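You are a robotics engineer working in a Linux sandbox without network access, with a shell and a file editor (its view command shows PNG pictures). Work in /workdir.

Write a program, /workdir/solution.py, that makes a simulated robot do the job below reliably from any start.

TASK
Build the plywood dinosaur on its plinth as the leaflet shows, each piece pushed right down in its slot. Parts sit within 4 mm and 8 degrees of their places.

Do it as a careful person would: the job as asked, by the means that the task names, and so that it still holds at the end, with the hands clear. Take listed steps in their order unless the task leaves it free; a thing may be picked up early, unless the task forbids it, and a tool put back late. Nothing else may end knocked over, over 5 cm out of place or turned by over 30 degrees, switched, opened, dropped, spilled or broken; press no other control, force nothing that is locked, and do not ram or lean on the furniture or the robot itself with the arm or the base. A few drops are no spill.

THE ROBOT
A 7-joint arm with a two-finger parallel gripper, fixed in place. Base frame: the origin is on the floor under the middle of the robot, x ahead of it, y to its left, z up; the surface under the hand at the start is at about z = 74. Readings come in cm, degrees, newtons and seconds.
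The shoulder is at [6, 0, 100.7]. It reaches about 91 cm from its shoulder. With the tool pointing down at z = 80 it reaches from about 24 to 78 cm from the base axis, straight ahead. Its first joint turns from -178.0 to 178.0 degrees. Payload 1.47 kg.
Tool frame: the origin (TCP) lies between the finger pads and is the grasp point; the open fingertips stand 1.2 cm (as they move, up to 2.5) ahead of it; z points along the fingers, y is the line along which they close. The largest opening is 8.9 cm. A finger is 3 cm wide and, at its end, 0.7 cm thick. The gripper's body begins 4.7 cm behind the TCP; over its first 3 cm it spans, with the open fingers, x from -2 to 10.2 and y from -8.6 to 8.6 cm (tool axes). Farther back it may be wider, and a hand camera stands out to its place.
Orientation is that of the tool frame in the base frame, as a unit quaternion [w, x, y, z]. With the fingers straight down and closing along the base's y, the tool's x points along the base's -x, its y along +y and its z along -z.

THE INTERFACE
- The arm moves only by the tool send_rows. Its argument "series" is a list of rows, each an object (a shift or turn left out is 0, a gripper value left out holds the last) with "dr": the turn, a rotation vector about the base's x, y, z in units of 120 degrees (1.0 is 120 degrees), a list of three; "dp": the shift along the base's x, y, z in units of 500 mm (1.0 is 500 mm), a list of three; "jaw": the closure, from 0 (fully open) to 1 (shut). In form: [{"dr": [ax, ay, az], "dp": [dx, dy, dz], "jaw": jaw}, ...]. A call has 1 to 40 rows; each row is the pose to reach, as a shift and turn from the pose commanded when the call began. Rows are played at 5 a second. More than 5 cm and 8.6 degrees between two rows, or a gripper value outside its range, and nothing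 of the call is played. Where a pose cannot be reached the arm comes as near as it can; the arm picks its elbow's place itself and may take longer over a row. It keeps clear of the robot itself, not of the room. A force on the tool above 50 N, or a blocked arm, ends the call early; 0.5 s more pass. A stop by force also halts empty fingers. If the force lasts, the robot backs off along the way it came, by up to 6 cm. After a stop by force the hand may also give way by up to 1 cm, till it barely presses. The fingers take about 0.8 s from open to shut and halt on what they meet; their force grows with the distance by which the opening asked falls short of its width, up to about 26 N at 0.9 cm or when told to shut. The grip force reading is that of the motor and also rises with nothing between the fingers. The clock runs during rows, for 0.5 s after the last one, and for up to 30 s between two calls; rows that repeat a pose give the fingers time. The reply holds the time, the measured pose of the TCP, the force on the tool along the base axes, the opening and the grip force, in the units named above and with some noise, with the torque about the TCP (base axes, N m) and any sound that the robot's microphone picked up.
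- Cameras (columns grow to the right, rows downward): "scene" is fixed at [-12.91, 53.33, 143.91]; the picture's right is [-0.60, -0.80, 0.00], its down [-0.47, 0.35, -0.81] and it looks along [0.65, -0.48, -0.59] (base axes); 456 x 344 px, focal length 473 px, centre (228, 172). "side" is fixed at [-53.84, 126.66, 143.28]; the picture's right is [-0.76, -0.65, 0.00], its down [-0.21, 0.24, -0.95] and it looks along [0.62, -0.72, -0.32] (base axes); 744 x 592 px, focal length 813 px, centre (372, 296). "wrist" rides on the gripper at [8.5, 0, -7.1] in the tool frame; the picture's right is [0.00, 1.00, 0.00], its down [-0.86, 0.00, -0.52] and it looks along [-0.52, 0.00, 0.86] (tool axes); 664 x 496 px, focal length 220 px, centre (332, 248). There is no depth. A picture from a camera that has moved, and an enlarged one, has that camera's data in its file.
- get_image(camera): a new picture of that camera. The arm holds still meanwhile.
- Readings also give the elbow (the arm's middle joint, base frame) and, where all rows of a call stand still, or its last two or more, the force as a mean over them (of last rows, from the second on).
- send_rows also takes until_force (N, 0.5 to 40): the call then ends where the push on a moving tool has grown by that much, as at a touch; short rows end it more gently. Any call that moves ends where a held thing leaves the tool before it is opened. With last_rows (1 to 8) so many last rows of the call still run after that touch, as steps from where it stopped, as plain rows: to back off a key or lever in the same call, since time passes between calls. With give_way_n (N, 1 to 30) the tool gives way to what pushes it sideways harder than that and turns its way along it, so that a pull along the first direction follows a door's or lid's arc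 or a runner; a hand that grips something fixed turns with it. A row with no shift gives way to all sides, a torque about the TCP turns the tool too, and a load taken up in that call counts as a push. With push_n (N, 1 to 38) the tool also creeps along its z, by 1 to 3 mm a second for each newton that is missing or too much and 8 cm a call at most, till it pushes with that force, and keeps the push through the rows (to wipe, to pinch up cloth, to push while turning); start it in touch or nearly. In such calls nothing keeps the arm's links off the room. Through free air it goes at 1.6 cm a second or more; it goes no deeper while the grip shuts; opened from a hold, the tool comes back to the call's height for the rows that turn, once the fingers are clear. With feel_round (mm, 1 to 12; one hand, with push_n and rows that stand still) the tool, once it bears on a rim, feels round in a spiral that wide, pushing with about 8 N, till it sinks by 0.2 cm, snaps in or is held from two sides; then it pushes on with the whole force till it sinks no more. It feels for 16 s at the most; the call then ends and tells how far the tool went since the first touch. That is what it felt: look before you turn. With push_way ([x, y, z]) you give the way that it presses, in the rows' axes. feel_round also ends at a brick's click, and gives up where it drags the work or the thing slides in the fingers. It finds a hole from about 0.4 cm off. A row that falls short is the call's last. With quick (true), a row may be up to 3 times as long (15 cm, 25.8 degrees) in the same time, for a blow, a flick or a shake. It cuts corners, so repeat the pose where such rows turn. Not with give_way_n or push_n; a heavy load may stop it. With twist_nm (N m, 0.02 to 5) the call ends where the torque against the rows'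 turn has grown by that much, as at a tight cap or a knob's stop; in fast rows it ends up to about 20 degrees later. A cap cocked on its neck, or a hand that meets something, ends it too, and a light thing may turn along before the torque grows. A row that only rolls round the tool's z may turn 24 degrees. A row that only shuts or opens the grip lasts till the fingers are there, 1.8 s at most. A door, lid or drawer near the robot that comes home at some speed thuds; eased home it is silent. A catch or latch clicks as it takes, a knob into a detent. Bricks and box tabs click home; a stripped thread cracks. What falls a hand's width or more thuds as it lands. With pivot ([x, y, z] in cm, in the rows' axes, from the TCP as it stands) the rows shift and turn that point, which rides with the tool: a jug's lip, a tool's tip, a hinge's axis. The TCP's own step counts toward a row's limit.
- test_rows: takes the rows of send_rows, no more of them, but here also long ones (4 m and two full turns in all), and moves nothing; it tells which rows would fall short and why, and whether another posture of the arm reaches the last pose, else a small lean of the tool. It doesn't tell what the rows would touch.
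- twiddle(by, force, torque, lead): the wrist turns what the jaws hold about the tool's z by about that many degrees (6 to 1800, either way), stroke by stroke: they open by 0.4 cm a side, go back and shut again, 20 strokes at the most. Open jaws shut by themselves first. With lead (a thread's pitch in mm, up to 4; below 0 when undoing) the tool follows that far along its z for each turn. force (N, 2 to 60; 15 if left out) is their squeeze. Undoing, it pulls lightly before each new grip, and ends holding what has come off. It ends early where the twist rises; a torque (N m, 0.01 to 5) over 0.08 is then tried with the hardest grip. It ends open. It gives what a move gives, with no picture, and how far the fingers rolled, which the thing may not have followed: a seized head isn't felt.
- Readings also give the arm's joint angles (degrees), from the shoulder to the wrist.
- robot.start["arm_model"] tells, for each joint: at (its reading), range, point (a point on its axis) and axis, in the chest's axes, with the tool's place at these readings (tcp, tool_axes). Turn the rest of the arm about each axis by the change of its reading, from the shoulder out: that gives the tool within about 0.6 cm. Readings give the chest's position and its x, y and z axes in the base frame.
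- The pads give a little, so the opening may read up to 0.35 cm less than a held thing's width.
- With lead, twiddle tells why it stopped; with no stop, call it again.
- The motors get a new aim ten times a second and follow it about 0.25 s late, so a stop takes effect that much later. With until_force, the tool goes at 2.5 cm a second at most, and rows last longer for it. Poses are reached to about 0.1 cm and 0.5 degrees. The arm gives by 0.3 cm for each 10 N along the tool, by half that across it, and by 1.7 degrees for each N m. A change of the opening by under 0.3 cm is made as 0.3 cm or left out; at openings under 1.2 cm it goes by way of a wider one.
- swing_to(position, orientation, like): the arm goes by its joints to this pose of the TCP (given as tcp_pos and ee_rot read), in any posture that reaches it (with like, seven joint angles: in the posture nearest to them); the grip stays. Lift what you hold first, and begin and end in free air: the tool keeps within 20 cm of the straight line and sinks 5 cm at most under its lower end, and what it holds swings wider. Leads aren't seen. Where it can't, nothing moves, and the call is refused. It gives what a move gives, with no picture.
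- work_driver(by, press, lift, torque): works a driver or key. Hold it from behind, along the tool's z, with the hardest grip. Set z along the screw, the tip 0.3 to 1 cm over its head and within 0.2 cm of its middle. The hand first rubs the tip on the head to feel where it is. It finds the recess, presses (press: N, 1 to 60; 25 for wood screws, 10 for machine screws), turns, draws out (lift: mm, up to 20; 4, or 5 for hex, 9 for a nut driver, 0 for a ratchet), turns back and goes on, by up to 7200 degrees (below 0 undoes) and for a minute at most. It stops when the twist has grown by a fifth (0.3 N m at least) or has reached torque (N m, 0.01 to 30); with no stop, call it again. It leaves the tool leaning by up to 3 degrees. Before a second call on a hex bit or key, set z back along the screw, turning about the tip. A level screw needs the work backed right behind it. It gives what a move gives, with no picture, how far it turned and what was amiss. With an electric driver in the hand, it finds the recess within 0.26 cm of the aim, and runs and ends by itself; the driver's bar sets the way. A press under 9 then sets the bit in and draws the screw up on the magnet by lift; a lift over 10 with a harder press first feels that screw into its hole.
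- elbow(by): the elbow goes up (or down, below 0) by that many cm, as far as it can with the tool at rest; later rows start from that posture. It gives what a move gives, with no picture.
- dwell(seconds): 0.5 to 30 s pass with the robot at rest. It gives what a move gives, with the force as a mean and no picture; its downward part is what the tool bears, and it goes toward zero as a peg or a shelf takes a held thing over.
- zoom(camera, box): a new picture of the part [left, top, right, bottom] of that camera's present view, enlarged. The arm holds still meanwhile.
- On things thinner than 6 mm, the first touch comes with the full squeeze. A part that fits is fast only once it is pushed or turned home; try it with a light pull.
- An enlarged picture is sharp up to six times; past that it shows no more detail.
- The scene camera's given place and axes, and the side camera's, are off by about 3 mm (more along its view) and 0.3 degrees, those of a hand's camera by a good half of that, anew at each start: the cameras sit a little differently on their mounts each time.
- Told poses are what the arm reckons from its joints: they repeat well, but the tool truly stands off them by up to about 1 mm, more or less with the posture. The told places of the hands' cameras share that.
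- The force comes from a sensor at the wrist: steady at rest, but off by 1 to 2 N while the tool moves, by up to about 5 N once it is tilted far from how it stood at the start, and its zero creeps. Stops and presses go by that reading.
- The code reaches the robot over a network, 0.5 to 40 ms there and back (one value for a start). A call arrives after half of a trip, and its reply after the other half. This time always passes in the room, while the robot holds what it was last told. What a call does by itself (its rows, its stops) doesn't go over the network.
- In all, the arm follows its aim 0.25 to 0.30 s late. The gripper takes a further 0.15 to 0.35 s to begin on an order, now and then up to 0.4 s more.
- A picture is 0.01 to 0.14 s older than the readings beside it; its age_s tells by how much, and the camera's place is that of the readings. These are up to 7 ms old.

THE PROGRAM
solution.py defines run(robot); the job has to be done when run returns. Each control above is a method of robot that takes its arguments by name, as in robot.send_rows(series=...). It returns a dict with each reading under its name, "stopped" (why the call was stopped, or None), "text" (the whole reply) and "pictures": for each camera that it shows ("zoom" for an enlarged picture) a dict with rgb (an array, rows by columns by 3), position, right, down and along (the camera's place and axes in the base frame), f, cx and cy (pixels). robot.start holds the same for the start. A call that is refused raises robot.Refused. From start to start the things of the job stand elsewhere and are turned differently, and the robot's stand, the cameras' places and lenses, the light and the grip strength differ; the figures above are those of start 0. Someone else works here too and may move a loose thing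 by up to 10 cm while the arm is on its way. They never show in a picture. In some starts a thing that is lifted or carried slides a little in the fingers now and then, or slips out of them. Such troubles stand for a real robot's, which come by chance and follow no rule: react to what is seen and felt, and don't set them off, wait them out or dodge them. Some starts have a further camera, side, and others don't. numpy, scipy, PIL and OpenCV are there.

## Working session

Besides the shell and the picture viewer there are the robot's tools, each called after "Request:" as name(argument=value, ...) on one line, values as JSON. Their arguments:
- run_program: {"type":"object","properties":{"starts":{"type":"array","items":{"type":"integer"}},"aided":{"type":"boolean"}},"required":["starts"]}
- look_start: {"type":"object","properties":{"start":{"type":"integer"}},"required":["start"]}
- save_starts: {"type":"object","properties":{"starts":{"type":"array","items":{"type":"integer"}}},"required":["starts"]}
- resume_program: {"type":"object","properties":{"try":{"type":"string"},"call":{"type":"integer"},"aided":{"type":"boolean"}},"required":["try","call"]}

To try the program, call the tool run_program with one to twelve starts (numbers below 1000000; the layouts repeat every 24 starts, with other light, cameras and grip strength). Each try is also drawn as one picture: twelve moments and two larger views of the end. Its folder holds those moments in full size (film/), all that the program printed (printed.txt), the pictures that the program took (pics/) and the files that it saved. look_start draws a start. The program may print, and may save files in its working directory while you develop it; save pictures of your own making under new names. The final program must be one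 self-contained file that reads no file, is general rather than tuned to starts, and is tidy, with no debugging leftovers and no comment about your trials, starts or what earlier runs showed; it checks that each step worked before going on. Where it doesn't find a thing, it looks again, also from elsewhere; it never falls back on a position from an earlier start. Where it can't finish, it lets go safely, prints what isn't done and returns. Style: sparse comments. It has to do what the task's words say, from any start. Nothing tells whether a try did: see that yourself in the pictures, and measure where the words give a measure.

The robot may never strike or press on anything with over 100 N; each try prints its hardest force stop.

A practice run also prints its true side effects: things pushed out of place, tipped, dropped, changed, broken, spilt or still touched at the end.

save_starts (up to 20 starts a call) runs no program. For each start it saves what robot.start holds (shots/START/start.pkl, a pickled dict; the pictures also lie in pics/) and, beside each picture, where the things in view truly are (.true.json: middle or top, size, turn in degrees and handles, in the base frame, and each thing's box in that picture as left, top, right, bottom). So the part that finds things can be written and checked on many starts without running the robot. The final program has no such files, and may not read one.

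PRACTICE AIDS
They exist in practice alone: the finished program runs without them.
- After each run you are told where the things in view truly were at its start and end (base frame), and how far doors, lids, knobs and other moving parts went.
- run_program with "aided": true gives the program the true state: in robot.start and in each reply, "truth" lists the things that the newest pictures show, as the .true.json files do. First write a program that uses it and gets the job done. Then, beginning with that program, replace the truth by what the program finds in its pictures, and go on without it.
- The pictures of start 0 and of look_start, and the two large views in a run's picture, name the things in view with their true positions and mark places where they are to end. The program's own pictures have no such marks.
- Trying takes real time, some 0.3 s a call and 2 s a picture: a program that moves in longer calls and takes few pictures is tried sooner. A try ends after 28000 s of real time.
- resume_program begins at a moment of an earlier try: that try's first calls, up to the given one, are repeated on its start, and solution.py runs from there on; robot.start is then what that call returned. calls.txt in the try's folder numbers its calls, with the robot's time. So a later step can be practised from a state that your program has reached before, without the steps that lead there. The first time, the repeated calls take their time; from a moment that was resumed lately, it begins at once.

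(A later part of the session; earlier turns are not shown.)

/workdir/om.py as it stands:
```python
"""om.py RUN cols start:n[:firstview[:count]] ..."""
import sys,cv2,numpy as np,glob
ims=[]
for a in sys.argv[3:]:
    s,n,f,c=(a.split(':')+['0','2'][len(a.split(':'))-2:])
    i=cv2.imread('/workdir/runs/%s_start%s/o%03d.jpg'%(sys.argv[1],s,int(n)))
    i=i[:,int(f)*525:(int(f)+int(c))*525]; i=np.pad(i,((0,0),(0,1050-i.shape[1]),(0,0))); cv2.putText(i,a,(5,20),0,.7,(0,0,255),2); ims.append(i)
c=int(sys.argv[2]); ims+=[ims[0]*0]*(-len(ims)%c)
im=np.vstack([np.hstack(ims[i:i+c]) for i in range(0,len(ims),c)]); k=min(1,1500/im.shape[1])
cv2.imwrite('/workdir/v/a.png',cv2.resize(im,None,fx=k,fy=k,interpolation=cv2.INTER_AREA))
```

View /workdir/v/a.png

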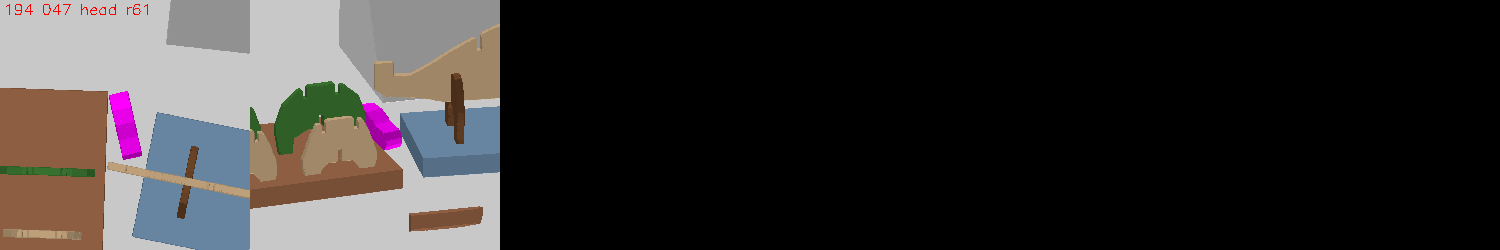

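Request:
run_program(starts=[148,149,150,175,176,177,178,179], aided=true)

```text
start 148: the program ran to its end; ended at 1089 s after 573 calls; force stops 0; side effects: none; picture: runs/038_start148/film.png
truly, at the start (base frame, cm): dinosaur plinth middle [34.1, 50.2, 75.0], turned 114.0 degrees; narrow leg piece middle [12.2, 79.0, 78.8], turned -43.0 degrees; wide leg piece middle [20.6, 71.1, 78.8], turned -43.0 degrees; backbone piece middle [22.5, 28.9, 79.4], turned -39.0 degrees; head piece middle [4.5, 49.4, 75.7], turned -51.0 degrees; small rib piece middle [3.6, 69.2, 78.3], turned -43.0 degrees; yellow back plate middle [45.8, 26.8, 77.1], turned -51.0 degrees; yellow back plate middle [54.8, 24.4, 77.1], turned -51.0 degrees; large rib piece middle [7.9, 74.1, 79.0], turned -43.0 degrees; orange back plate middle [50.5, 21.0, 77.7], turned -51.0 degrees; orange back plate middle [50.1, 30.3, 77.7], turned -51.0 degrees; large rib piece middle [16.3, 66.2, 79.0], turned -43.0 degrees; orange back plate middle [59.5, 18.5, 77.7], turned -51.0 degrees; orange back plate middle [59.1, 27.8, 77.7], turned -51.0 degrees; small rib piece middle [11.7, 61.6, 78.3], turned -43.0 degrees; yellow back plate middle [55.2, 15.1, 77.1], turned -51.0 degrees
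truly, at the end (base frame, cm): dinosaur plinth middle [34.2, 50.2, 75.0], turned 114.0 degrees; narrow leg piece middle [38.2, 41.1, 78.8], turned -156.0 degrees; wide leg piece middle [32.1, 54.8, 78.8], turned -156.0 degrees; backbone piece middle [33.4, 52.0, 84.3], turned 114.0 degrees; head piece middle [41.9, 32.8, 84.8], turned 114.0 degrees; small rib piece middle [37.2, 43.3, 84.8], turned 24.0 degrees; yellow back plate middle [45.8, 26.8, 77.1], turned -51.0 degrees; yellow back plate middle [54.8, 24.4, 77.1], turned -51.0 degrees; large rib piece middle [33.1, 52.5, 86.2], turned 24.0 degrees; orange back plate middle [50.5, 20.9, 77.7], turned -51.0 degrees; orange back plate middle [50.1, 30.2, 77.7], turned -51.0 degrees; large rib piece middle [35.2, 47.9, 85.8], turned -156.0 degrees; orange back plate middle [59.5, 18.5, 77.7], turned -51.0 degrees; orange back plate middle [59.1, 27.8, 77.7], turned -51.0 degrees; small rib piece middle [31.1, 57.1, 85.9], turned -157.0 degrees; yellow back plate middle [55.2, 15.1, 77.1], turned -51.0 degrees
The dinosaur is built.

start 149: the program ran to its end; ended at 1667 s after 810 calls; force stops 0; side effects: none; picture: runs/038_start149/film.png
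truly, at the start (base frame, cm): dinosaur plinth middle [46.8, 42.5, 75.0], turned 148.0 degrees; narrow leg piece middle [17.2, 76.4, 78.8], turned -49.0 degrees; wide leg piece middle [24.7, 67.7, 78.8], turned -49.0 degrees; backbone piece middle [31.6, 28.3, 79.4], turned -61.0 degrees; head piece middle [9.7, 53.1, 75.7], turned -96.0 degrees; small rib piece middle [7.7, 67.6, 78.3], turned -49.0 degrees; yellow back plate middle [60.0, 11.5, 77.1], turned -19.0 degrees; yellow back plate middle [68.8, 14.3, 77.1], turned -19.0 degrees; large rib piece middle [12.4, 72.0, 79.0], turned -49.0 degrees; orange back plate middle [67.1, 9.1, 77.7], turned -19.0 degrees; orange back plate middle [61.7, 16.7, 77.7], turned -19.0 degrees; large rib piece middle [20.0, 63.3, 79.0], turned -49.0 degrees; orange back plate middle [75.9, 11.9, 77.7], turned -19.0 degrees; orange back plate middle [70.6, 19.5, 77.7], turned -19.0 degrees; small rib piece middle [14.9, 59.2, 78.3], turned -49.0 degrees; yellow back plate middle [74.2, 6.7, 77.1], turned -19.0 degrees
truly, at the end (base frame, cm): dinosaur plinth middle [46.7, 42.5, 75.0], turned 148.0 degrees; narrow leg piece middle [55.2, 37.2, 78.8], turned -122.0 degrees; wide leg piece middle [42.5, 45.1, 78.8], turned -122.0 degrees; backbone piece middle [45.1, 43.5, 84.3], turned 148.0 degrees; head piece middle [62.9, 32.5, 84.8], turned 148.0 degrees; small rib piece middle [53.1, 38.5, 84.8], turned -122.0 degrees; yellow back plate middle [59.9, 11.5, 77.1], turned -19.0 degrees; yellow back plate middle [68.8, 14.3, 77.1], turned -19.0 degrees; large rib piece middle [48.8, 41.2, 85.8], turned -122.0 degrees; orange back plate middle [67.1, 9.1, 77.7], turned -19.0 degrees; orange back plate middle [61.7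, 16.7, 77.7], turned -19.0 degrees; large rib piece middle [44.6, 43.8, 86.2], turned -122.0 degrees; orange back plate middle [75.9, 11.9, 77.7], turned -19.0 degrees; orange back plate middle [70.6, 19.5, 77.7], turned -19.0 degrees; small rib piece middle [40.3, 46.4, 85.9], turned 58.0 degrees; yellow back plate middle [74.2, 6.7, 77.1], turned -19.0 degrees
The dinosaur is built.

start 150: the program ran to its end; ended at 761 s after 410 calls; force stops 0; side effects: none; picture: runs/038_start150/film.png
truly, at the start (base frame, cm): dinosaur plinth middle [54.3, -0.2, 75.0], turned -97.0 degrees; narrow leg piece middle [63.0, 35.4, 78.8], turned -87.0 degrees; wide leg piece middle [63.6, 23.9, 78.8], turned -87.0 degrees; backbone piece middle [35.9, -12.6, 79.4], turned -104.0 degrees; head piece middle [38.8, 19.1, 75.7], turned 130.0 degrees; small rib piece middle [50.0, 34.1, 78.3], turned -87.0 degrees; yellow back plate middle [49.9, -28.6, 77.1], turned -104.0 degrees; yellow back plate middle [53.4, -37.2, 77.1], turned -104.0 degrees; large rib piece middle [56.5, 34.8, 79.0], turned -87.0 degrees; orange back plate middle [48.1, -35.9, 77.7], turned -104.0 degrees; orange back plate middle [55.2, -30.0, 77.7], turned -104.0 degrees; large rib piece middle [57.2, 23.2, 79.0], turned -87.0 degrees; orange back plate middle [51.6, -44.5, 77.7], turned -104.0 degrees; orange back plate middle [58.7, -38.6, 77.7], turned -104.0 degrees; small rib piece middle [50.7, 23.2, 78.3], turned -87.0 degrees; yellow back plate middle [46.2, -43.2, 77.1], turned -104.0 degrees
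truly, at the end (base frame, cm): dinosaur plinth middle [54.4, 0.2, 75.0], turned -96.0 degrees; narrow leg piece middle [55.5, 10.1, 78.8], turned 174.0 degrees; wide leg piece middle [53.8, -4.8, 78.8], turned 174.0 degrees; backbone piece middle [54.1, -1.8, 84.3], turned -96.0 degrees; head piece middle [56.4, 19.0, 84.8], turned -96.0 degrees; small rib piece middle [55.2, 7.6, 84.8], turned 174.0 degrees; yellow back plate middle [49.9, -28.6, 77.1], turned -104.0 degrees; yellow back plate middle [53.4, -37.2, 77.1], turned -104.0 degrees; large rib piece middle [54.6, 2.6, 85.8], turned 174.0 degrees; orange back plate middle [48.0, -35.9, 77.7], turned -104.0 degrees; orange back plate middle [55.2, -30.0, 77.7], turned -104.0 degrees; large rib piece middle [54.1, -2.3, 86.2], turned 174.0 degrees; orange back plate middle [51.6, -44.5, 77.7], turned -104.0 degrees; orange back plate middle [58.7, -38.6, 77.7], turned -104.0 degrees; small rib piece middle [53.5, -7.3, 85.9], turned 174.0 degrees; yellow back plate middle [46.2, -43.2, 77.1], turned -104.0 degrees
The dinosaur is built.

start 175: the program ran to its end; ended at 1693 s after 887 calls; force stops 0; side effects: none; picture: runs/038_start175/film.png
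truly, at the start (base frame, cm): dinosaur plinth middle [42.4, 38.9, 75.0], turned -45.0 degrees; narrow leg piece middle [23.9, 72.4, 78.8], turned -55.0 degrees; wide leg piece middle [30.6, 63.0, 78.8], turned -55.0 degrees; backbone piece middle [26.8, 30.2, 79.4], turned -35.0 degrees; head piece middle [4.8, 45.5, 75.7], turned 110.0 degrees; small rib piece middle [13.6, 64.5, 78.3], turned -55.0 degrees; yellow back plate middle [53.0, 17.7, 77.1], turned -57.0 degrees; yellow back plate middle [61.7, 14.3, 77.1], turned -57.0 degrees; large rib piece middle [18.7, 68.5, 79.0], turned -55.0 degrees; orange back plate middle [57.1, 11.4, 77.7], turned -57.0 degrees; orange back plate middle [57.6, 20.6, 77.7], turned -57.0 degrees; large rib piece middle [25.5, 59.0, 79.0], turned -55.0 degrees; orange back plate middle [65.7, 8.0, 77.7], turned -57.0 degrees; orange back plate middle [66.3, 17.3, 77.7], turned -57.0 degrees; small rib piece middle [20.0, 55.5, 78.3], turned -55.0 degrees; yellow back plate middle [61.1, 5.0, 77.1], turned -57.0 degrees
truly, at the end (base frame, cm): dinosaur plinth middle [42.4, 38.8, 75.0], turned -45.0 degrees; narrow leg piece middle [35.3, 45.9, 78.8], turned -135.0 degrees; wide leg piece middle [46.0, 35.3, 78.8], turned -135.0 degrees; backbone piece middle [43.8, 37.5, 84.3], turned -45.0 degrees; head piece middle [28.9, 52.2, 84.8], turned -45.0 degrees; small rib piece middle [37.1, 44.1, 84.8], turned -135.0 degrees; yellow back plate middle [46.5, 32.3, 89.3], turned -44.0 degrees; yellow back plate middle [35.8, 42.8, 88.2], turned 135.0 degrees; large rib piece middle [40.6, 40.6, 85.8], turned -135.0 degrees; orange back plate middle [41.9, 41.9, 90.5], turned -45.0 degrees; orange back plate middle [50.5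, 34.2, 76.3], turned -69.0 degrees; large rib piece middle [44.2, 37.1, 86.2], turned -135.0 degrees; orange back plate middle [39.3, 39.3, 90.5], turned 136.0 degrees; orange back plate middle [42.8, 35.7, 90.8], turned -44.0 degrees; small rib piece middle [47.7, 33.6, 85.9], turned -134.0 degrees; yellow back plate middle [38.3, 45.4, 88.3], turned 135.0 degrees
The dinosaur is built.

start 176: the program ran to its end; ended at 1152 s after 593 calls; force stops 0; side effects: none; picture: runs/038_start176/film.png
truly, at the start (base frame, cm): dinosaur plinth middle [35.5, 43.5, 75.0], turned -48.0 degrees; narrow leg piece middle [12.9, 79.0, 78.8], turned -39.0 degrees; wide leg piece middle [21.9, 71.8, 78.8], turned -39.0 degrees; backbone piece middle [26.0, 27.9, 79.4], turned -40.0 degrees; head piece middle [6.7, 49.8, 75.7], turned -153.0 degrees; small rib piece middle [5.2, 68.5, 78.3], turned -39.0 degrees; yellow back plate middle [48.0, 15.6, 77.1], turned -24.0 degrees; yellow back plate middle [57.1, 17.5, 77.1], turned -24.0 degrees; large rib piece middle [9.0, 73.8, 79.0], turned -39.0 degrees; orange back plate middle [54.8, 12.5, 77.7], turned -24.0 degrees; orange back plate middle [50.2, 20.6, 77.7], turned -24.0 degrees; large rib piece middle [18.0, 66.6, 79.0], turned -39.0 degrees; orange back plate middle [63.9, 14.5, 77.7], turned -24.0 degrees; orange back plate middle [59.3, 22.6, 77.7], turned -24.0 degrees; small rib piece middle [13.8, 61.7, 78.3], turned -39.0 degrees; yellow back plate middle [61.7, 9.5, 77.1], turned -24.0 degrees
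truly, at the end (base frame, cm): dinosaur plinth middle [35.5, 43.5, 75.0], turned -48.0 degrees; narrow leg piece middle [28.8, 51.0, 78.8], turned -138.0 degrees; wide leg piece middle [38.9, 39.8, 78.8], turned -138.0 degrees; backbone piece middle [36.8, 42.1, 84.3], turned -48.0 degrees; head piece middle [22.8, 57.6, 84.8], turned -48.0 degrees; small rib piece middle [30.5, 49.1, 84.8], turned -138.0 degrees; yellow back plate middle [39.2, 36.7, 89.3], turned 132.0 degrees; yellow back plate middle [31.8, 50.3, 88.3], turned 132.0 degrees; large rib piece middle [37.2, 41.7, 86.2], turned -138.0 degrees; orange back plate middle [44.5, 37.2, 78.8], turned 80.0 degrees; orange back plate middle [35.7, 40.4, 90.8], turned 132.0 degrees; large rib piece middle [33.8, 45.4, 85.8], turned -138.0 degrees; orange back plate middle [32.5, 44.2, 90.5], turned 133.0 degrees; orange back plate middle [35.2, 46.6, 90.5], turned 132.0 degrees; small rib piece middle [40.5, 38.0, 85.9], turned -138.0 degrees; yellow back plate middle [29.1, 47.9, 88.2], turned 132.0 degrees
The dinosaur is built.

start 177: the program ran to its end; ended at 929 s after 456 calls; force stops 0; side effects: none; picture: runs/038_start177/film.png
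truly, at the start (base frame, cm): dinosaur plinth middle [53.8, 1.9, 75.0], turned -92.0 degrees; narrow leg piece middle [57.2, 38.0, 78.8], turned -83.0 degrees; wide leg piece middle [58.5, 26.5, 78.8], turned -83.0 degrees; backbone piece middle [34.3, 3.9, 79.4], turned -82.0 degrees; head piece middle [31.0, 29.6, 75.7], turned -153.0 degrees; small rib piece middle [44.4, 36.0, 78.3], turned -83.0 degrees; yellow back plate middle [41.7, -23.7, 77.1], turned -88.0 degrees; yellow back plate middle [47.5, -30.9, 77.1], turned -88.0 degrees; large rib piece middle [50.8, 37.0, 79.0], turned -83.0 degrees; orange back plate middle [42.0, -31.2, 77.7], turned -88.0 degrees; orange back plate middle [47.2, -23.5, 77.7], turned -88.0 degrees; large rib piece middle [52.1, 25.5, 79.0], turned -83.0 degrees; orange back plate middle [47.9, -38.4, 77.7], turned -88.0 degrees; orange back plate middle [53.0, -30.7, 77.7], turned -88.0 degrees; small rib piece middle [45.6, 25.1, 78.3], turned -83.0 degrees; yellow back plate middle [42.4, -38.7, 77.1], turned -88.0 degrees
truly, at the end (base frame, cm): dinosaur plinth middle [53.8, 1.9, 75.0], turned -92.0 degrees; narrow leg piece middle [54.2, 11.9, 78.8], turned 178.0 degrees; wide leg piece middle [53.6, -3.1, 78.8], turned 178.0 degrees; backbone piece middle [53.7, 0.0, 84.3], turned -92.0 degrees; head piece middle [54.5, 20.9, 84.8], turned -92.0 degrees; small rib piece middle [54.1, 9.4, 84.8], turned 178.0 degrees; yellow back plate middle [55.6, -6.7, 76.3], turned -97.0 degrees; yellow back plate middle [52.2, 9.5, 88.2], turned 88.0 degrees; large rib piece middle [53.9, 4.4, 85.8], turned 178.0 degrees; orange back plate middle [50.7, -19.0, 74.3], turned 104.0 degrees; orange back plate middle [51.7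, -0.6, 90.8], turned -91.0 degrees; large rib piece middle [53.7, -0.6, 86.2], turned 179.0 degrees; orange back plate middle [52.0, 4.5, 90.5], turned 88.0 degrees; orange back plate middle [55.6, 4.3, 90.5], turned 88.0 degrees; small rib piece middle [53.5, -5.6, 85.9], turned 177.0 degrees; yellow back plate middle [65.3, -7.9, 74.3], turned 145.0 degrees
The dinosaur is built.

start 178: the program ran to its end; ended at 1303 s after 683 calls; force stops 0; side effects: none; picture: runs/038_start178/film.png
truly, at the start (base frame, cm): dinosaur plinth middle [48.5, 27.2, 75.0], turned 129.0 degrees; narrow leg piece middle [30.9, 65.7, 78.8], turned -45.0 degrees; wide leg piece middle [38.9, 57.5, 78.8], turned -45.0 degrees; backbone piece middle [42.1, 12.4, 79.4], turned -46.0 degrees; head piece middle [25.1, 36.6, 75.7], turned 82.0 degrees; small rib piece middle [22.0, 56.2, 78.3], turned -45.0 degrees; yellow back plate middle [60.6, 8.0, 77.1], turned -58.0 degrees; yellow back plate middle [69.3, 4.6, 77.1], turned -58.0 degrees; large rib piece middle [26.4, 61.0, 79.0], turned -45.0 degrees; orange back plate middle [64.7, 1.7, 77.7], turned -58.0 degrees; orange back plate middle [65.3, 11.0, 77.7], turned -58.0 degrees; large rib piece middle [34.5, 52.8, 79.0], turned -45.0 degrees; orange back plate middle [73.3, -1.7, 77.7], turned -58.0 degrees; orange back plate middle [73.9, 7.6, 77.7], turned -58.0 degrees; small rib piece middle [29.7, 48.4, 78.3], turned -45.0 degrees; yellow back plate middle [68.7, -4.7, 77.1], turned -58.0 degrees
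truly, at the end (base frame, cm): dinosaur plinth middle [48.5, 27.2, 75.0], turned 129.0 degrees; narrow leg piece middle [54.8, 19.4, 78.8], turned -141.0 degrees; wide leg piece middle [45.3, 31.1, 78.8], turned -141.0 degrees; backbone piece middle [47.3, 28.7, 84.3], turned 129.0 degrees; head piece middle [60.4, 12.4, 84.8], turned 129.0 degrees; small rib piece middle [53.2, 21.4, 84.8], turned -141.0 degrees; yellow back plate middle [45.2, 34.2, 89.3], turned 129.0 degrees; yellow back plate middle [51.8, 20.3, 88.3], turned -52.0 degrees; large rib piece middle [50.1, 25.3, 85.8], turned -141.0 degrees; orange back plate middle [69.2, 8.1, 76.1], turned 46.0 degrees; orange back plate middle [48.5, 30.4, 90.8], turned -51.0 degrees; large rib piece middle [46.9, 29.2, 86.2], turned -141.0 degrees; orange back plate middle [51.5, 26.4, 90.5], turned -51.0 degrees; orange back plate middle [48.7, 24.2, 90.5], turned -51.0 degrees; small rib piece middle [43.8, 33.1, 85.9], turned -141.0 degrees; yellow back plate middle [54.6, 22.5, 88.2], turned 129.0 degrees
The dinosaur is built.

start 179: the program ran to its end; ended at 1300 s after 709 calls; force stops 0; side effects: none; picture: runs/038_start179/film.png
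truly, at the start (base frame, cm): dinosaur plinth middle [46.1, 42.3, 75.0], turned -19.0 degrees; narrow leg piece middle [23.1, 74.5, 78.8], turned -37.0 degrees; wide leg piece middle [32.3, 67.6, 78.8], turned -37.0 degrees; backbone piece middle [32.3, 27.8, 79.4], turned -37.0 degrees; head piece middle [12.8, 46.5, 75.7], turned 174.0 degrees; small rib piece middle [15.7, 63.8, 78.3], turned -37.0 degrees; yellow back plate middle [54.5, 12.9, 77.1], turned -49.0 degrees; yellow back plate middle [63.6, 10.9, 77.1], turned -49.0 degrees; large rib piece middle [19.3, 69.2, 79.0], turned -37.0 degrees; orange back plate middle [59.4, 7.3, 77.7], turned -49.0 degrees; orange back plate middle [58.7, 16.5, 77.7], turned -49.0 degrees; large rib piece middle [28.6, 62.2, 79.0], turned -37.0 degrees; orange back plate middle [68.5, 5.2, 77.7], turned -49.0 degrees; orange back plate middle [67.8, 14.5, 77.7], turned -49.0 degrees; small rib piece middle [24.4, 57.2, 78.3], turned -37.0 degrees; yellow back plate middle [64.4, 1.6, 77.1], turned -49.0 degrees
truly, at the end (base frame, cm): dinosaur plinth middle [46.1, 42.3, 75.0], turned -19.0 degrees; narrow leg piece middle [36.6, 45.5, 78.8], turned -109.0 degrees; wide leg piece middle [50.8, 40.6, 78.8], turned -109.0 degrees; backbone piece middle [47.9, 41.6, 84.3], turned -19.0 degrees; head piece middle [28.1, 48.3, 84.8], turned -19.0 degrees; small rib piece middle [39.0, 44.7, 84.8], turned -109.0 degrees; yellow back plate middle [52.6, 38.1, 89.3], turned -18.0 degrees; yellow back plate middle [39.6, 46.4, 88.2], turned -19.0 degrees; large rib piece middle [43.7, 43.1, 85.8], turned -109.0 degrees; orange back plate middle [44.3, 44.8, 90.5], turned -19.0 degrees; orange back plate middle [49.0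, 43.2, 90.9], turned -19.0 degrees; large rib piece middle [48.4, 41.5, 86.2], turned -109.0 degrees; orange back plate middle [43.2, 41.3, 90.5], turned -19.0 degrees; orange back plate middle [47.9, 39.7, 90.9], turned -19.0 degrees; small rib piece middle [53.2, 39.8, 85.9], turned -109.0 degrees; yellow back plate middle [38.4, 43.0, 88.2], turned -19.0 degrees
The dinosaur is built.
```

```bash
cd /workdir && python3 sd.py 038
```

```text
== 038_start148
  head: SLIP@104 FOUND(0.76 z1.8 s89 #22) SCOOP0@120 OK
  small rib: SLIP@152 FOUND(0.87 z2.4 s0 #30) CLASP(8.0)@168 down0.1 SCOOP52@190 OK
  large rib: SLIP@222 FOUND(0.77 z1.8 s18 #41) CLASP(4.5)@238 down0.1 SCOOP52@260 STOP(ng left the tool; the commanded pose is now the measured one) SLIP@269 SCOOP52@269 spot(0.0,0,0.08 #46) FOUND(0.76 z2.2 s0 #47) SCOOP52@281 STOP(ng left the tool; the commanded pose is now the measured one) SLIP@289 CLASP(4.6)@289 spot(0.6,12,0.77 #49) down0.0 SCOOP52@311 OK
  large rib: SLIP@343 FOUND(0.86 z4.3 s90 #59) SCOOP0@359 TIP@369 down0.3 FOUND(0.85 z0.4 s0 #61) CLASP(4.6)@385 STOP(ng left the tool; the commanded pose is now the measured one) SLIP@396 FOUND(0.75 z2.2 s18 #64) CLASP(4.6)@412 STOP(ng left the tool; the commanded pose is now the measured one) SLIP@422 FOUND(0.74 z2.2 s18 #67) CLASP(4.6)@442 FOUND(0.82 z2.4 s0 #69) CLASP(1.7)@462 WAYOUT@472 down0.1 SCOOP52@485 STOP(ng left the tool; the commanded pose is now the measured one) SLIP@493 SCOOP52@493 spot(1.5,3,0.55 #74) OK
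  small rib: SLIP@528 FOUND(0.79 z12.0 s90 #82) PRESS@545 OK
== 038_start149
  head: SLIP@97 FOUND(0.61 z0.8 s0 #22) BRING@113 CLASP(3.5)@113 down0.1 BRING@133 CLASP(6.7)@133 deep-0.16 down0.3 spot(0.1,2,0.45 #26) SCOOP0@154 OK
  small rib: SLIP@189 FOUND(0.64 z4.2 s89 #34) SCOOP0@205 OK
  large rib: SLIP@237 FOUND(0.55 z1.7 s16 #42) CLASP(4.5)@253 spot(0.1,1,0.42 #43) WAYOUT@263 down0.1 SCOOP52@276 FOUND(0.57 z1.9 s0 #46) SCOOP52@286 FOUND(0.57 z2.0 s0 #47) SCOOP52@296 STOP(ng left the tool; the commanded pose is now the measured one) SLIP@305 SCOOP52@305 spot(0.1,0,0.11 #49) FOUND(0.64 z2.0 s0 #50) SCOOP52@321 STOP(ng left the tool; the commanded pose is now the measured one) SLIP@330 SCOOP52@330 spot(0.0,0,0.08 #52) FOUND(0.60 z2.0 s0 #53) CLASP(4.6)@342 down0.1 SCOOP52@364 STOP(ng left the tool; the commanded pose is now the measured one) SLIP@372 SCOOP52@372 spot(0.1,1,0.10 #58) FOUND(0.58 z2.0 s0 #59) SCOOP52@388 STOP(ng left the tool; the commanded pose is now the measured one) SLIP@397 SCOOP52@397 spot(0.1,0,0.08 #61) FOUND(0.61 z2.0 s0 #62) SCOOP52@409 STOP(ng left the tool; the commanded pose is now the measured one) SLIP@418 CLASP(4.6)@418 spot(0.1,0,0.10 #64) FOUND(0.63 z2.0 s0 #65) CLASP(4.6)@430 RELOCATED@447 down0.1
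  large rib: SCOOP52@459 FOUND(0.60 z2.0 s0 #72) SCOOP52@479 STOP(ng left the tool; the commanded pose is now the measured one) SLIP@488 SCOOP52@488 spot(0.1,1,0.11 #74) FOUND(0.61 z2.0 s0 #75) CLASP(4.6)@500 down0.0 spot(0.7,0,0.79 #78) SCOOP52@522 SLIP@533 FOUND(0.56 z2.2 s0 #81) SCOOP52@549 FOUND(0.64 z2.2 s0 #83) SCOOP35@569 WAYOUT@579 OK
  small rib: SLIP@620 FOUND(0.67 z1.8 s27 #95) CLASP(8.0)@636 RELOCATED@653 down0.2 CLASP(8.0)@665 down0.0 SCOOP52@691 FOUND(0.62 z2.2 s0 #104) SCOOP52@701 FOUND(0.60 z2.2 s0 #105) SCOOP52@711 STOP(ng left the tool; the commanded pose is now the measured one) SLIP@720 SCOOP52@720 FOUND(0.63 z2.2 s0 #107) CLASP(8.0)@730 down0.0 SCOOP52@752 STOP(ng left the tool; the commanded pose is now the measured one) SLIP@762 SCOOP52@762 spot(0.0,0,0.11 #112) FOUND(0.59 z2.0 s0 #113) SCOOP52@778 OK
== 038_start150
  head: SLIP@105 FOUND(0.61 z2.1 s22 #23) BRING@121 CLASP(3.4)@121 down0.0 BRING@142 CLASP(6.7)@142 down-0.0 SCOOP0@162 OK
  small rib: SLIP@193 FOUND(0.64 z4.3 s90 #35) SCOOP0@209 OK
  large rib: SLIP@241 FOUND(0.79 z9.0 s28 #43) SCOOP35@257 WAYOUT@267 OK
  large rib: SLIP@292 FOUND(0.75 z11.0 s89 #51) SCOOP0@308 WAYOUT@318 OK
  small rib: SLIP@340 FOUND(0.72 z2.3 s0 #59) CLASP(8.0)@356 down0.0 SCOOP52@378 OK
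== 038_start175
  yellow plate: SLIP@199 FOUND(0.53 z0.4 s0 #44) CLASP(4.5)@215 FOUND(0.57 z0.4 s0 #45) CLASP(4.5)@225 FOUND(0.74 z0.4 s0 #46) CLASP(3.4)@235 deep-2.38 FOUND(0.62 z0.3 s0 #48) CLASP(4.5)@253 FOUND(0.62 z0.3 s0 #49) CLASP(3.4)@263 deep-2.51 FOUND(0.68 z0.4 s0 #51) CLASP(3.4)@281 spot(0.2,1,0.46 #52) deep-1.93 FOUND(0.59 z0.4 s0 #53) CLASP(4.5)@299 FOUND(0.61 z0.3 s0 #54) CLASP(4.6)@309 deep-2.33 FOUND(0.57 z0.4 s0 #56) CLASP(3.4)@327 deep-1.79 FOUND(0.66 z0.4 s0 #58) CLASP(3.4)@345 deep-1.90 FOUND(0.51 z0.3 s0 #60) CLASP(3.4)@363 spot(0.1,0,0.48 #61) deep-1.73 FOUND(0.53 z0.5 s0 #62) CLASP(3.4)@381 spot(0.3,2,0.49 #63) deep-0.97 FOUND(0.62 z0.3 s0 #64) CLASP(3.4)@399 deep-1.66 FOUND(0.62 z0.3 s0 #66) CLASP(3.4)@417 spot(0.1,0,0.49 #67) deep-1.15 FOUND(0.69 z0.4 s0 #68) CLASP(3.4)@435 deep-0.90 FOUND(0.60 z0.3 s0 #70)
  yellow plate: CLASP(4.5)@453 deep-2.61 FOUND(0.60 z0.4 s0 #72) CLASP(3.4)@471 deep-0.20 down0.0 SCOOP52@496 SLIP@507 FOUND(0.51 z0.2 s0 #79) CLASP(3.4)@523 deep-0.20 down-0.0 SCOOP52@545 FOUND(0.50 z2.2 s0 #83) SCOOP52@559 OK
  orange plate: SLIP@633 FOUND(0.57 z0.2 s0 #101) CLASP(5.6)@649 deep-0.19 down0.0 SCOOP52@671 OK
  orange plate: WAYOUT@721 SLIP@723 FOUND(0.58 z2.2 s0 #116) CLASP(4.0)@739 deep-0.19 STOP(ng left the tool; the commanded pose is now the measured one) SLIP@749 CLASP(4.0)@749 spot(1.5,12,0.67 #118) FOUND(0.60 z2.1 s0 #119)
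  orange plate: GAVEUP the fallen orange plate cannot be gripped where it lies
  tail spikes: SLIP@838 FOUND(0.50 z14.2 s89 #135) SCOOP0@854 OK
== 038_start176
  yellow plate: SLIP@199 FOUND(0.89 z2.1 s0 #44) CLASP(4.5)@215 down0.0 SCOOP52@237 FOUND(0.86 z2.3 s0 #48) SCOOP52@247 FOUND(0.91 z2.3 s0 #50) CLASP(3.4)@267 down0.1 SCOOP52@289 OK
  yellow plate: SLIP@321 FOUND(0.72 z14.8 s88 #61) PRESS@337 OK
  orange plate: SLIP@383 FOUND(0.81 z4.8 s90 #70) OK
  orange plate: GAVEUP the fallen orange plate cannot be gripped where it lies
  tail spikes: SLIP@502 FOUND(0.75 z1.5 s22 #94) CLASP(5.4)@518 down-0.8 SCOOP52@540 FOUND(0.83 z2.3 s0 #98) SCOOP52@550 FOUND(0.85 z2.3 s0 #99) SCOOP52@560 OK
== 038_start177
  yellow plate: SLIP@184 FOUND(0.76 z0.3 s0 #42) OK
  yellow plate: SLIP@227 FOUND(0.63 z2.3 s0 #49) OK
  orange plate: SLIP@288 FOUND(0.84 z2.1 s0 #60) CLASP(4.0)@304 STOP(ng left the tool; the commanded pose is now the measured one) SLIP@313 CLASP(4.0)@313 spot(0.5,0,0.90 #62) FOUND(0.87 z0.3 s0 #63) RELOCATED@340 OK
  yellow plate: GAVEUP no grasp suits the yellow plate
  yellow plate: GAVEUP no grasp suits the yellow plate
  orange plate: GAVEUP the fallen orange plate cannot be gripped where it lies
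  tail spikes: SLIP@385 FOUND(0.71 z3.8 s90 #76) SCOOP0@401 OK
== 038_start178
  yellow plate: SLIP@213 FOUND(0.69 z2.1 s0 #46) CLASP(4.5)@229 down0.0 SCOOP52@254 OK
  yellow plate: SLIP@286 FOUND(0.72 z14.3 s90 #58) PRESS@302 OK
  orange plate: SLIP@351 FOUND(0.62 z2.1 s0 #68) CLASP(5.6)@367 STOP(ng left the tool; the commanded pose is now the measured one) SLIP@378 FOUND(0.68 z2.2 s0 #71) CLASP(4.2)@394 WAYOUT@404 SLIP@407 FOUND(0.00 z3.6 s80 #74) FOUND(0.34 z0.5 s0 #76) FOUND(0.59 z0.4 s8 #78) OK
  yellow plate: RELOCATED@525 FOUND(0.72 z2.8 s0 #96) CLASP(4.5)@533 SLIP@545 FOUND(0.56 z2.2 s0 #99) CLASP(4.5)@561 spot(0.1,5,0.60 #100) down0.0 SCOOP52@583 OK
  orange plate: GAVEUP the fallen orange plate cannot be gripped where it lies
  tail spikes: SLIP@634 FOUND(0.62 z4.6 s74 #114) SCOOP0@650 OK
== 038_start179
  wide leg: SLIP@29 FOUND(0.75 z4.9 s90 #7) PRESS@45 OK
  yellow plate: SLIP@226 FOUND(0.64 z14.1 s88 #46) PRESS@242 OK
  yellow plate: SLIP@270 FOUND(0.63 z14.2 s90 #51) PRESS@286 OK
  orange plate: SLIP@335 FOUND(0.67 z3.7 s90 #61) SCOOP0@351 OK
  orange plate: SLIP@407 FOUND(0.81 z16.9 s90 #75) PRESS@423 OK
  yellow plate: STOP(ng left the tool; the commanded pose is now the measured one) SLIP@451 FOUND(0.83 z2.2 s90 #80) SCOOP0@467 OK
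  tail spikes: SLIP@520 FOUND(0.86 z0.3 s0 #93) CLASP(5.4)@536 down-0.7 SCOOP52@559 FOUND(0.64 z2.3 s0 #97) SCOOP52@573 FOUND(0.82 z2.3 s0 #98) SCOOP52@587 FOUND(0.81 z2.3 s0 #99) SCOOP52@601 OK
  tail spikes: SLIP@634 FOUND(0.86 z0.3 s0 #107) CLASP(6.7)@650 down0.1 SCOOP52@676 OK
```

```bash
cd /workdir && awk '$1>=276 && $1<=332' runs/038_start149/log.txt | cut -c1-210; ls runs/038_start149 | head -20; ls runs/038_start149/pics | wc -l; cat debugger.py
```

```text
  276   either [0.81] 
  276   spot [-0.   -0.    0.03 -0.04  0.06  0.04] [0.58 0.92 0.85 0.83 0.58 0.92 0.85 0.83] [045]
  276 rescue 7.514145302550527 6.677081985158124 
  276 SCOOP large rib 52 1.35 [ 0. -0. -1.] [  35.29   63.19   77.61 -123.96   38.04   -0.04    0.  ] 
  277 play 24 {} 3.6024827507503026 off [ 0.05  0.   -0.03] F [-0.5  0.3  0.3] w 3.55 None 
  278 play 17 {'until_force': 4.0} None off [ 0.   -0.02  4.92] F [-0.1 -0.4  0.1] w 3.55 None 
  279 play 13 {} 2.6 off [-0.01  0.03  0.05] F [-0.7 -0.1  0.2] w 2.55 None 
  283 play 13 {} 2.6 off [-0.01 -0.01 -0.03] F [-0.4 -0.4  0.2] w 2.55 None 
  285 play 14 {} 2.6 off [-0.    0.01 -0.01] F [-0.6 -0.4  0.2] w 2.55 None 
  286   FOUND 0.57 [25.21 36.12 75.93] [ 0. -0. -1.] [046]
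  286 rescue 7.565713939289873 7.6210706160292565 
  286 SCOOP large rib 52 1.35 [ 0. -0. -1.] [  38.35   69.24   77.61 -130.11   38.     -0.      0.  ] 
  287 play 29 {} 3.6024827507503026 off [ 0.04 -0.06 -0.02] F [-0.7 -0.3 -0.1] w 3.55 None 
  288 play 17 {'until_force': 4.0} None off [-0.    0.05  4.92] F [-0.5 -0.4  0.1] w 3.55 None 
  289 play 13 {} 2.6 off [-0.04 -0.06  0.02] F [-0.5 -0.3  0. ] w 2.55 None 
  293 play 13 {} 2.6 off [-0.03  0.05 -0.04] F [-0.6 -0.2  0.2] w 2.55 None 
  295 play 14 {} 2.6 off [ 0.08 -0.04 -0.05] F [-0.6 -0.2  0.1] w 2.55 None 
  296   FOUND 0.57 [25.11 36.05 76.01] [ 0.   -0.01 -1.  ] [047]
  296 rescue 8.257962726356862 7.522412652267494 
  296 SCOOP large rib 52 1.35 [ 0.5  -0.   -0.87] [ 35.51  63.89  77.61  85.04 -38.     0.     0.  ] 
  297 play 6 {} 3.6024827507503026 off [-0.03  0.01  0.06] F [-0.6  0.   0.3] w 3.55 None 
  298 play 17 {'until_force': 4.0} None off [ 0.01 -0.01  0.03] F [-0.3 -0.7  0.2] w 3.55 None 
  300   either [0.67, 0.62, 0.57] 
  300   spot [ 0.05  0.02 -0.07 -0.08 -0.29  0.08] [0.31 0.94 0.73 0.71 0.31 0.94 0.73 0.71] [048]
  301 play 5 {'until_force': 3} None off [-0.02  0.06 -0.06] F [-0.8 -0.2  0.4] w 3.55 None 
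  302 play 8 {'until_force': 2} None off [-0.01 -0.01 -0.01] F [-1.  -0.3  0.1] w 3.55 None 
  303 play 9 {'until_force': 3} None off [-0.02 -0.08 -0.01] F [-0.8 -0.3  0.1] w 3.55 None 
  304 play 1 {} 0 off [ 0.14 -0.03  0.3 ] F [ 0.1 -3.3 10.9] w 1.04 None 
  305 play 27 {} None off [-1.21 -2.2  -6.43] F [-0.8 -0.3  0.2] w 0.0 stopped in row 3: the held thing left the tool; the commanded pose is now the measured one 
  305 SLIPPED [22.65 33.42 78.35] 0.0 
  305 rescue 8.084144229720533 7.0684752131877095 
  305 SCOOP large rib 52 1.35 [ 0.5  -0.   -0.87] [ 35.55  63.05  77.59  86.2  -38.03   0.12   0.  ] 
  306 ELBOW [153.9, -11.5, -97.4, 154.8, -153.9, 16.5, 55.2] 
  307 play 12 {} None off [ 0.04 -0.01  0.02] F [-0.5 -0.3  0. ] w 0.0 None 
  308 ELBOW [116.5, -11.5, -49.2, 118.0, -9.4, 69.5, -78.5] 
  309 UNWOUND [62.0, -7.1, 1.5, 118.0, 0.0, 69.0, -86.2] 
  310 play 6 {} 3.6024827507503026 off [ 0.02 -0.02  0.02] F [-0.7  0.   0.1] w 3.59 None 
  311 play 17 {'until_force': 4.0} None off [-0.   -0.    0.01] F [-1.1 -0.2  0.2] w 3.59 None 
  313   either [0.11, 0.07, 0.0] 
  313   spot [ 0.08 -0.05  0.04  0.06 -0.21 -0.12] [0.1  0.12 0.41 0.4  0.1  0.12 0.41 0.4 ] [049]
  314 play 12 {} 2.6 off [-0.05  0.01  0.04] F [-0.6 -0.5  0.3] w 2.59 None 
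  318 play 13 {} 2.6 off [ 0.01  0.03 -0.  ] F [-0.7 -0.3 -0.1] w 2.59 None 
  320 play 13 {} 2.6 off [ 0.01  0.04 -0.05] F [-0.7 -0.2  0.2] w 2.59 None 
  321   FOUND 0.64 [25.66 38.24 75.96] [-0. -0. -1.] [050]
  321 rescue 7.846789847746423 7.053523551268998 
  321 SCOOP large rib 52 1.35 [ 0. -0. -1.] [ 39.31  68.7   77.61  64.47 -38.     0.     0.  ] 
  322 play 22 {} 3.6024827507503026 off [ 0.   -0.08 -0.01] F [-0.6 -0.2  0.3] w 3.59 None 
  323 play 17 {'until_force': 4.0} None off [-0.01  0.07 -0.01] F [-1.2 -0.2  0.1] w 3.59 None 
  325   either [0.7, 0.65, 0.6] 
  325   spot [ 0.04 -0.11  0.   -0.01  0.01  0.13] [0.83 0.53 0.74 0.77 0.83 0.53 0.74 0.77] [051]
  326 play 4 {'until_force': 3} None off [0.05 0.01 0.07] F [-0.9 -0.4 -0.1] w 3.59 None 
  327 play 9 {'until_force': 2} None off [-0.03 -0.   -0.03] F [-0.8 -0.1  0.4] w 3.59 None 
  328 play 9 {'until_force': 3} None off [-0.01 -0.04 -0.03] F [-0.7 -0.5 -0.4] w 3.59 None 
  329 play 1 {} 0 off [0.14 0.03 0.24] F [ 0.6 -1.7  5.4] w 1.04 None 
  330 play 22 {} None off [-1.05 -0.95 -3.69] F [-1.  -0.3  0.1] w 0.0 stopped in row 8: the held thing left the tool; the commanded pose is now the measured one 
  330 SLIPPED [21.78 38.14 79.73] 0.0 
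  330 rescue 8.06350853527493 7.420498910772545 
  330 SCOOP large rib 52 1.35 [ 0. -0. -1.] [ 39.33  68.76  77.71  64.44 -38.01   0.14   0.  ] 
  331 play 7 {} 3.6024827507503026 off [ 0.02 -0.08 -0.06] F [-0.6 -0.2  0.3] w 3.59 None 
  332 play 17 {'until_force': 4.0} None off [-0.01  0.1   0.06] F [-0.5 -0.6  0.1] w 3.59 None 
calls.txt
d003.pk
d004.pk
d005.pk
d007.pk
d008.pk
d009.pk
d011.pk
d013.pk
d014.pk
d016.pk
d017.pk
d018.pk
d020.pk
d021.pk
d022.pk
d023.pk
d025.pk
d027.pk
d029.pk
594


# ---- dev only
import pickle as _pk, time as _tm, os as _os
np.set_printoptions(precision=2, suppress=True, linewidth=220)
_LOG = open('log.txt', 'w'); _N = [0]
def _overlay(v, bodies):
    g = 175 / max(np.quantile(v.rgb, .9), 20)
    im = np.clip(v.rgb[:, :, ::-1] * g, 0, 255).astype('u1').copy()
    e = Edges(v, bodies, bodies, 3, 6.0)
    if len(e.points):
        pl, st = e.peaks(); ok = ((np.abs(pl) < 1.3) & (st > .42)).any(1)
        for p, o in zip(e.pixels, ok):
            cv2.circle(im, tuple(np.round(p * 8).astype(int)), 8, (0, 255, 0) if o else (255, 0, 255), -1, cv2.LINE_AA, 3)
    return cv2.resize(im, (int(im.shape[1] * 400 / im.shape[0]), 400), interpolation=cv2.INTER_AREA)
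import sys as _sys; _sys.path.insert(0, '/workdir'); import dumper as _du
np.set_printoptions(legacy='1.25')
_TXT = open('texts.txt', 'w')
def debug(*a, show=None, dump=None, text=None):
    tag = ''
    if text:
        print(text.replace('\n', ' | '), file=_TXT, flush=True)
    if dump:
        _du.dump(dump, 'd%03d.pk' % (_N[0] + 1), globals())
        if not a: return
    if show:
        _N[0] += 1; tag = '[%03d]' % _N[0]
        cv2.imwrite('o%03d.jpg' % _N[0], np.hstack([_overlay(v, show[1]) for v in show[0]]))
    print('%5d' % _CALLS[0], *a, tag, file=_LOG, flush=True)
def scores(job, views, piece, root):
    return np.array([[f([v], b, job.bodies) for v in views] for b in ([piece], job.family(root)) for f in (match, colour_match)]).ravel()
_CALLS = [0]; _NOSIDE = False
class _Counted:
    def __init__(self, robot): self._r = robot
    def __getattr__(self, k):
        v = getattr(self._r, k)
        if k == 'start' and _NOSIDE: return {**v, 'pictures': {c: p for c, p in v['pictures'].items() if c != 'side'}}
        if k in ('start', 'Refused') or not callable(v): return v
        def f(*a, **kw):
            _CALLS[0] += 1
            return v(*a, **kw)
        return f
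_run = run
def run(robot): _run(_Counted(robot))
def _resume(robot, path):
    things = _du.load(path, globals()); job = things[0]
    job.arm.robot = job.eyes.robot = _Counted(robot)
    job.arm.note(job.arm.robot.dwell(seconds=0.5)); job.arm.settle()
    return things
def _snap(job, point, r=7, cams=('scene', 'side')):
    pts = point + r * np.vstack([np.eye(3), -np.eye(3)])
    debug('snap', show=([job.eyes.zoom(c, pts) for c in cams], job.bodies))
```

```bash
cd /workdir && python3 om.py 038 2 149:45 149:46 149:47 149:48 149:49 149:50
```

```text
(no output)
```

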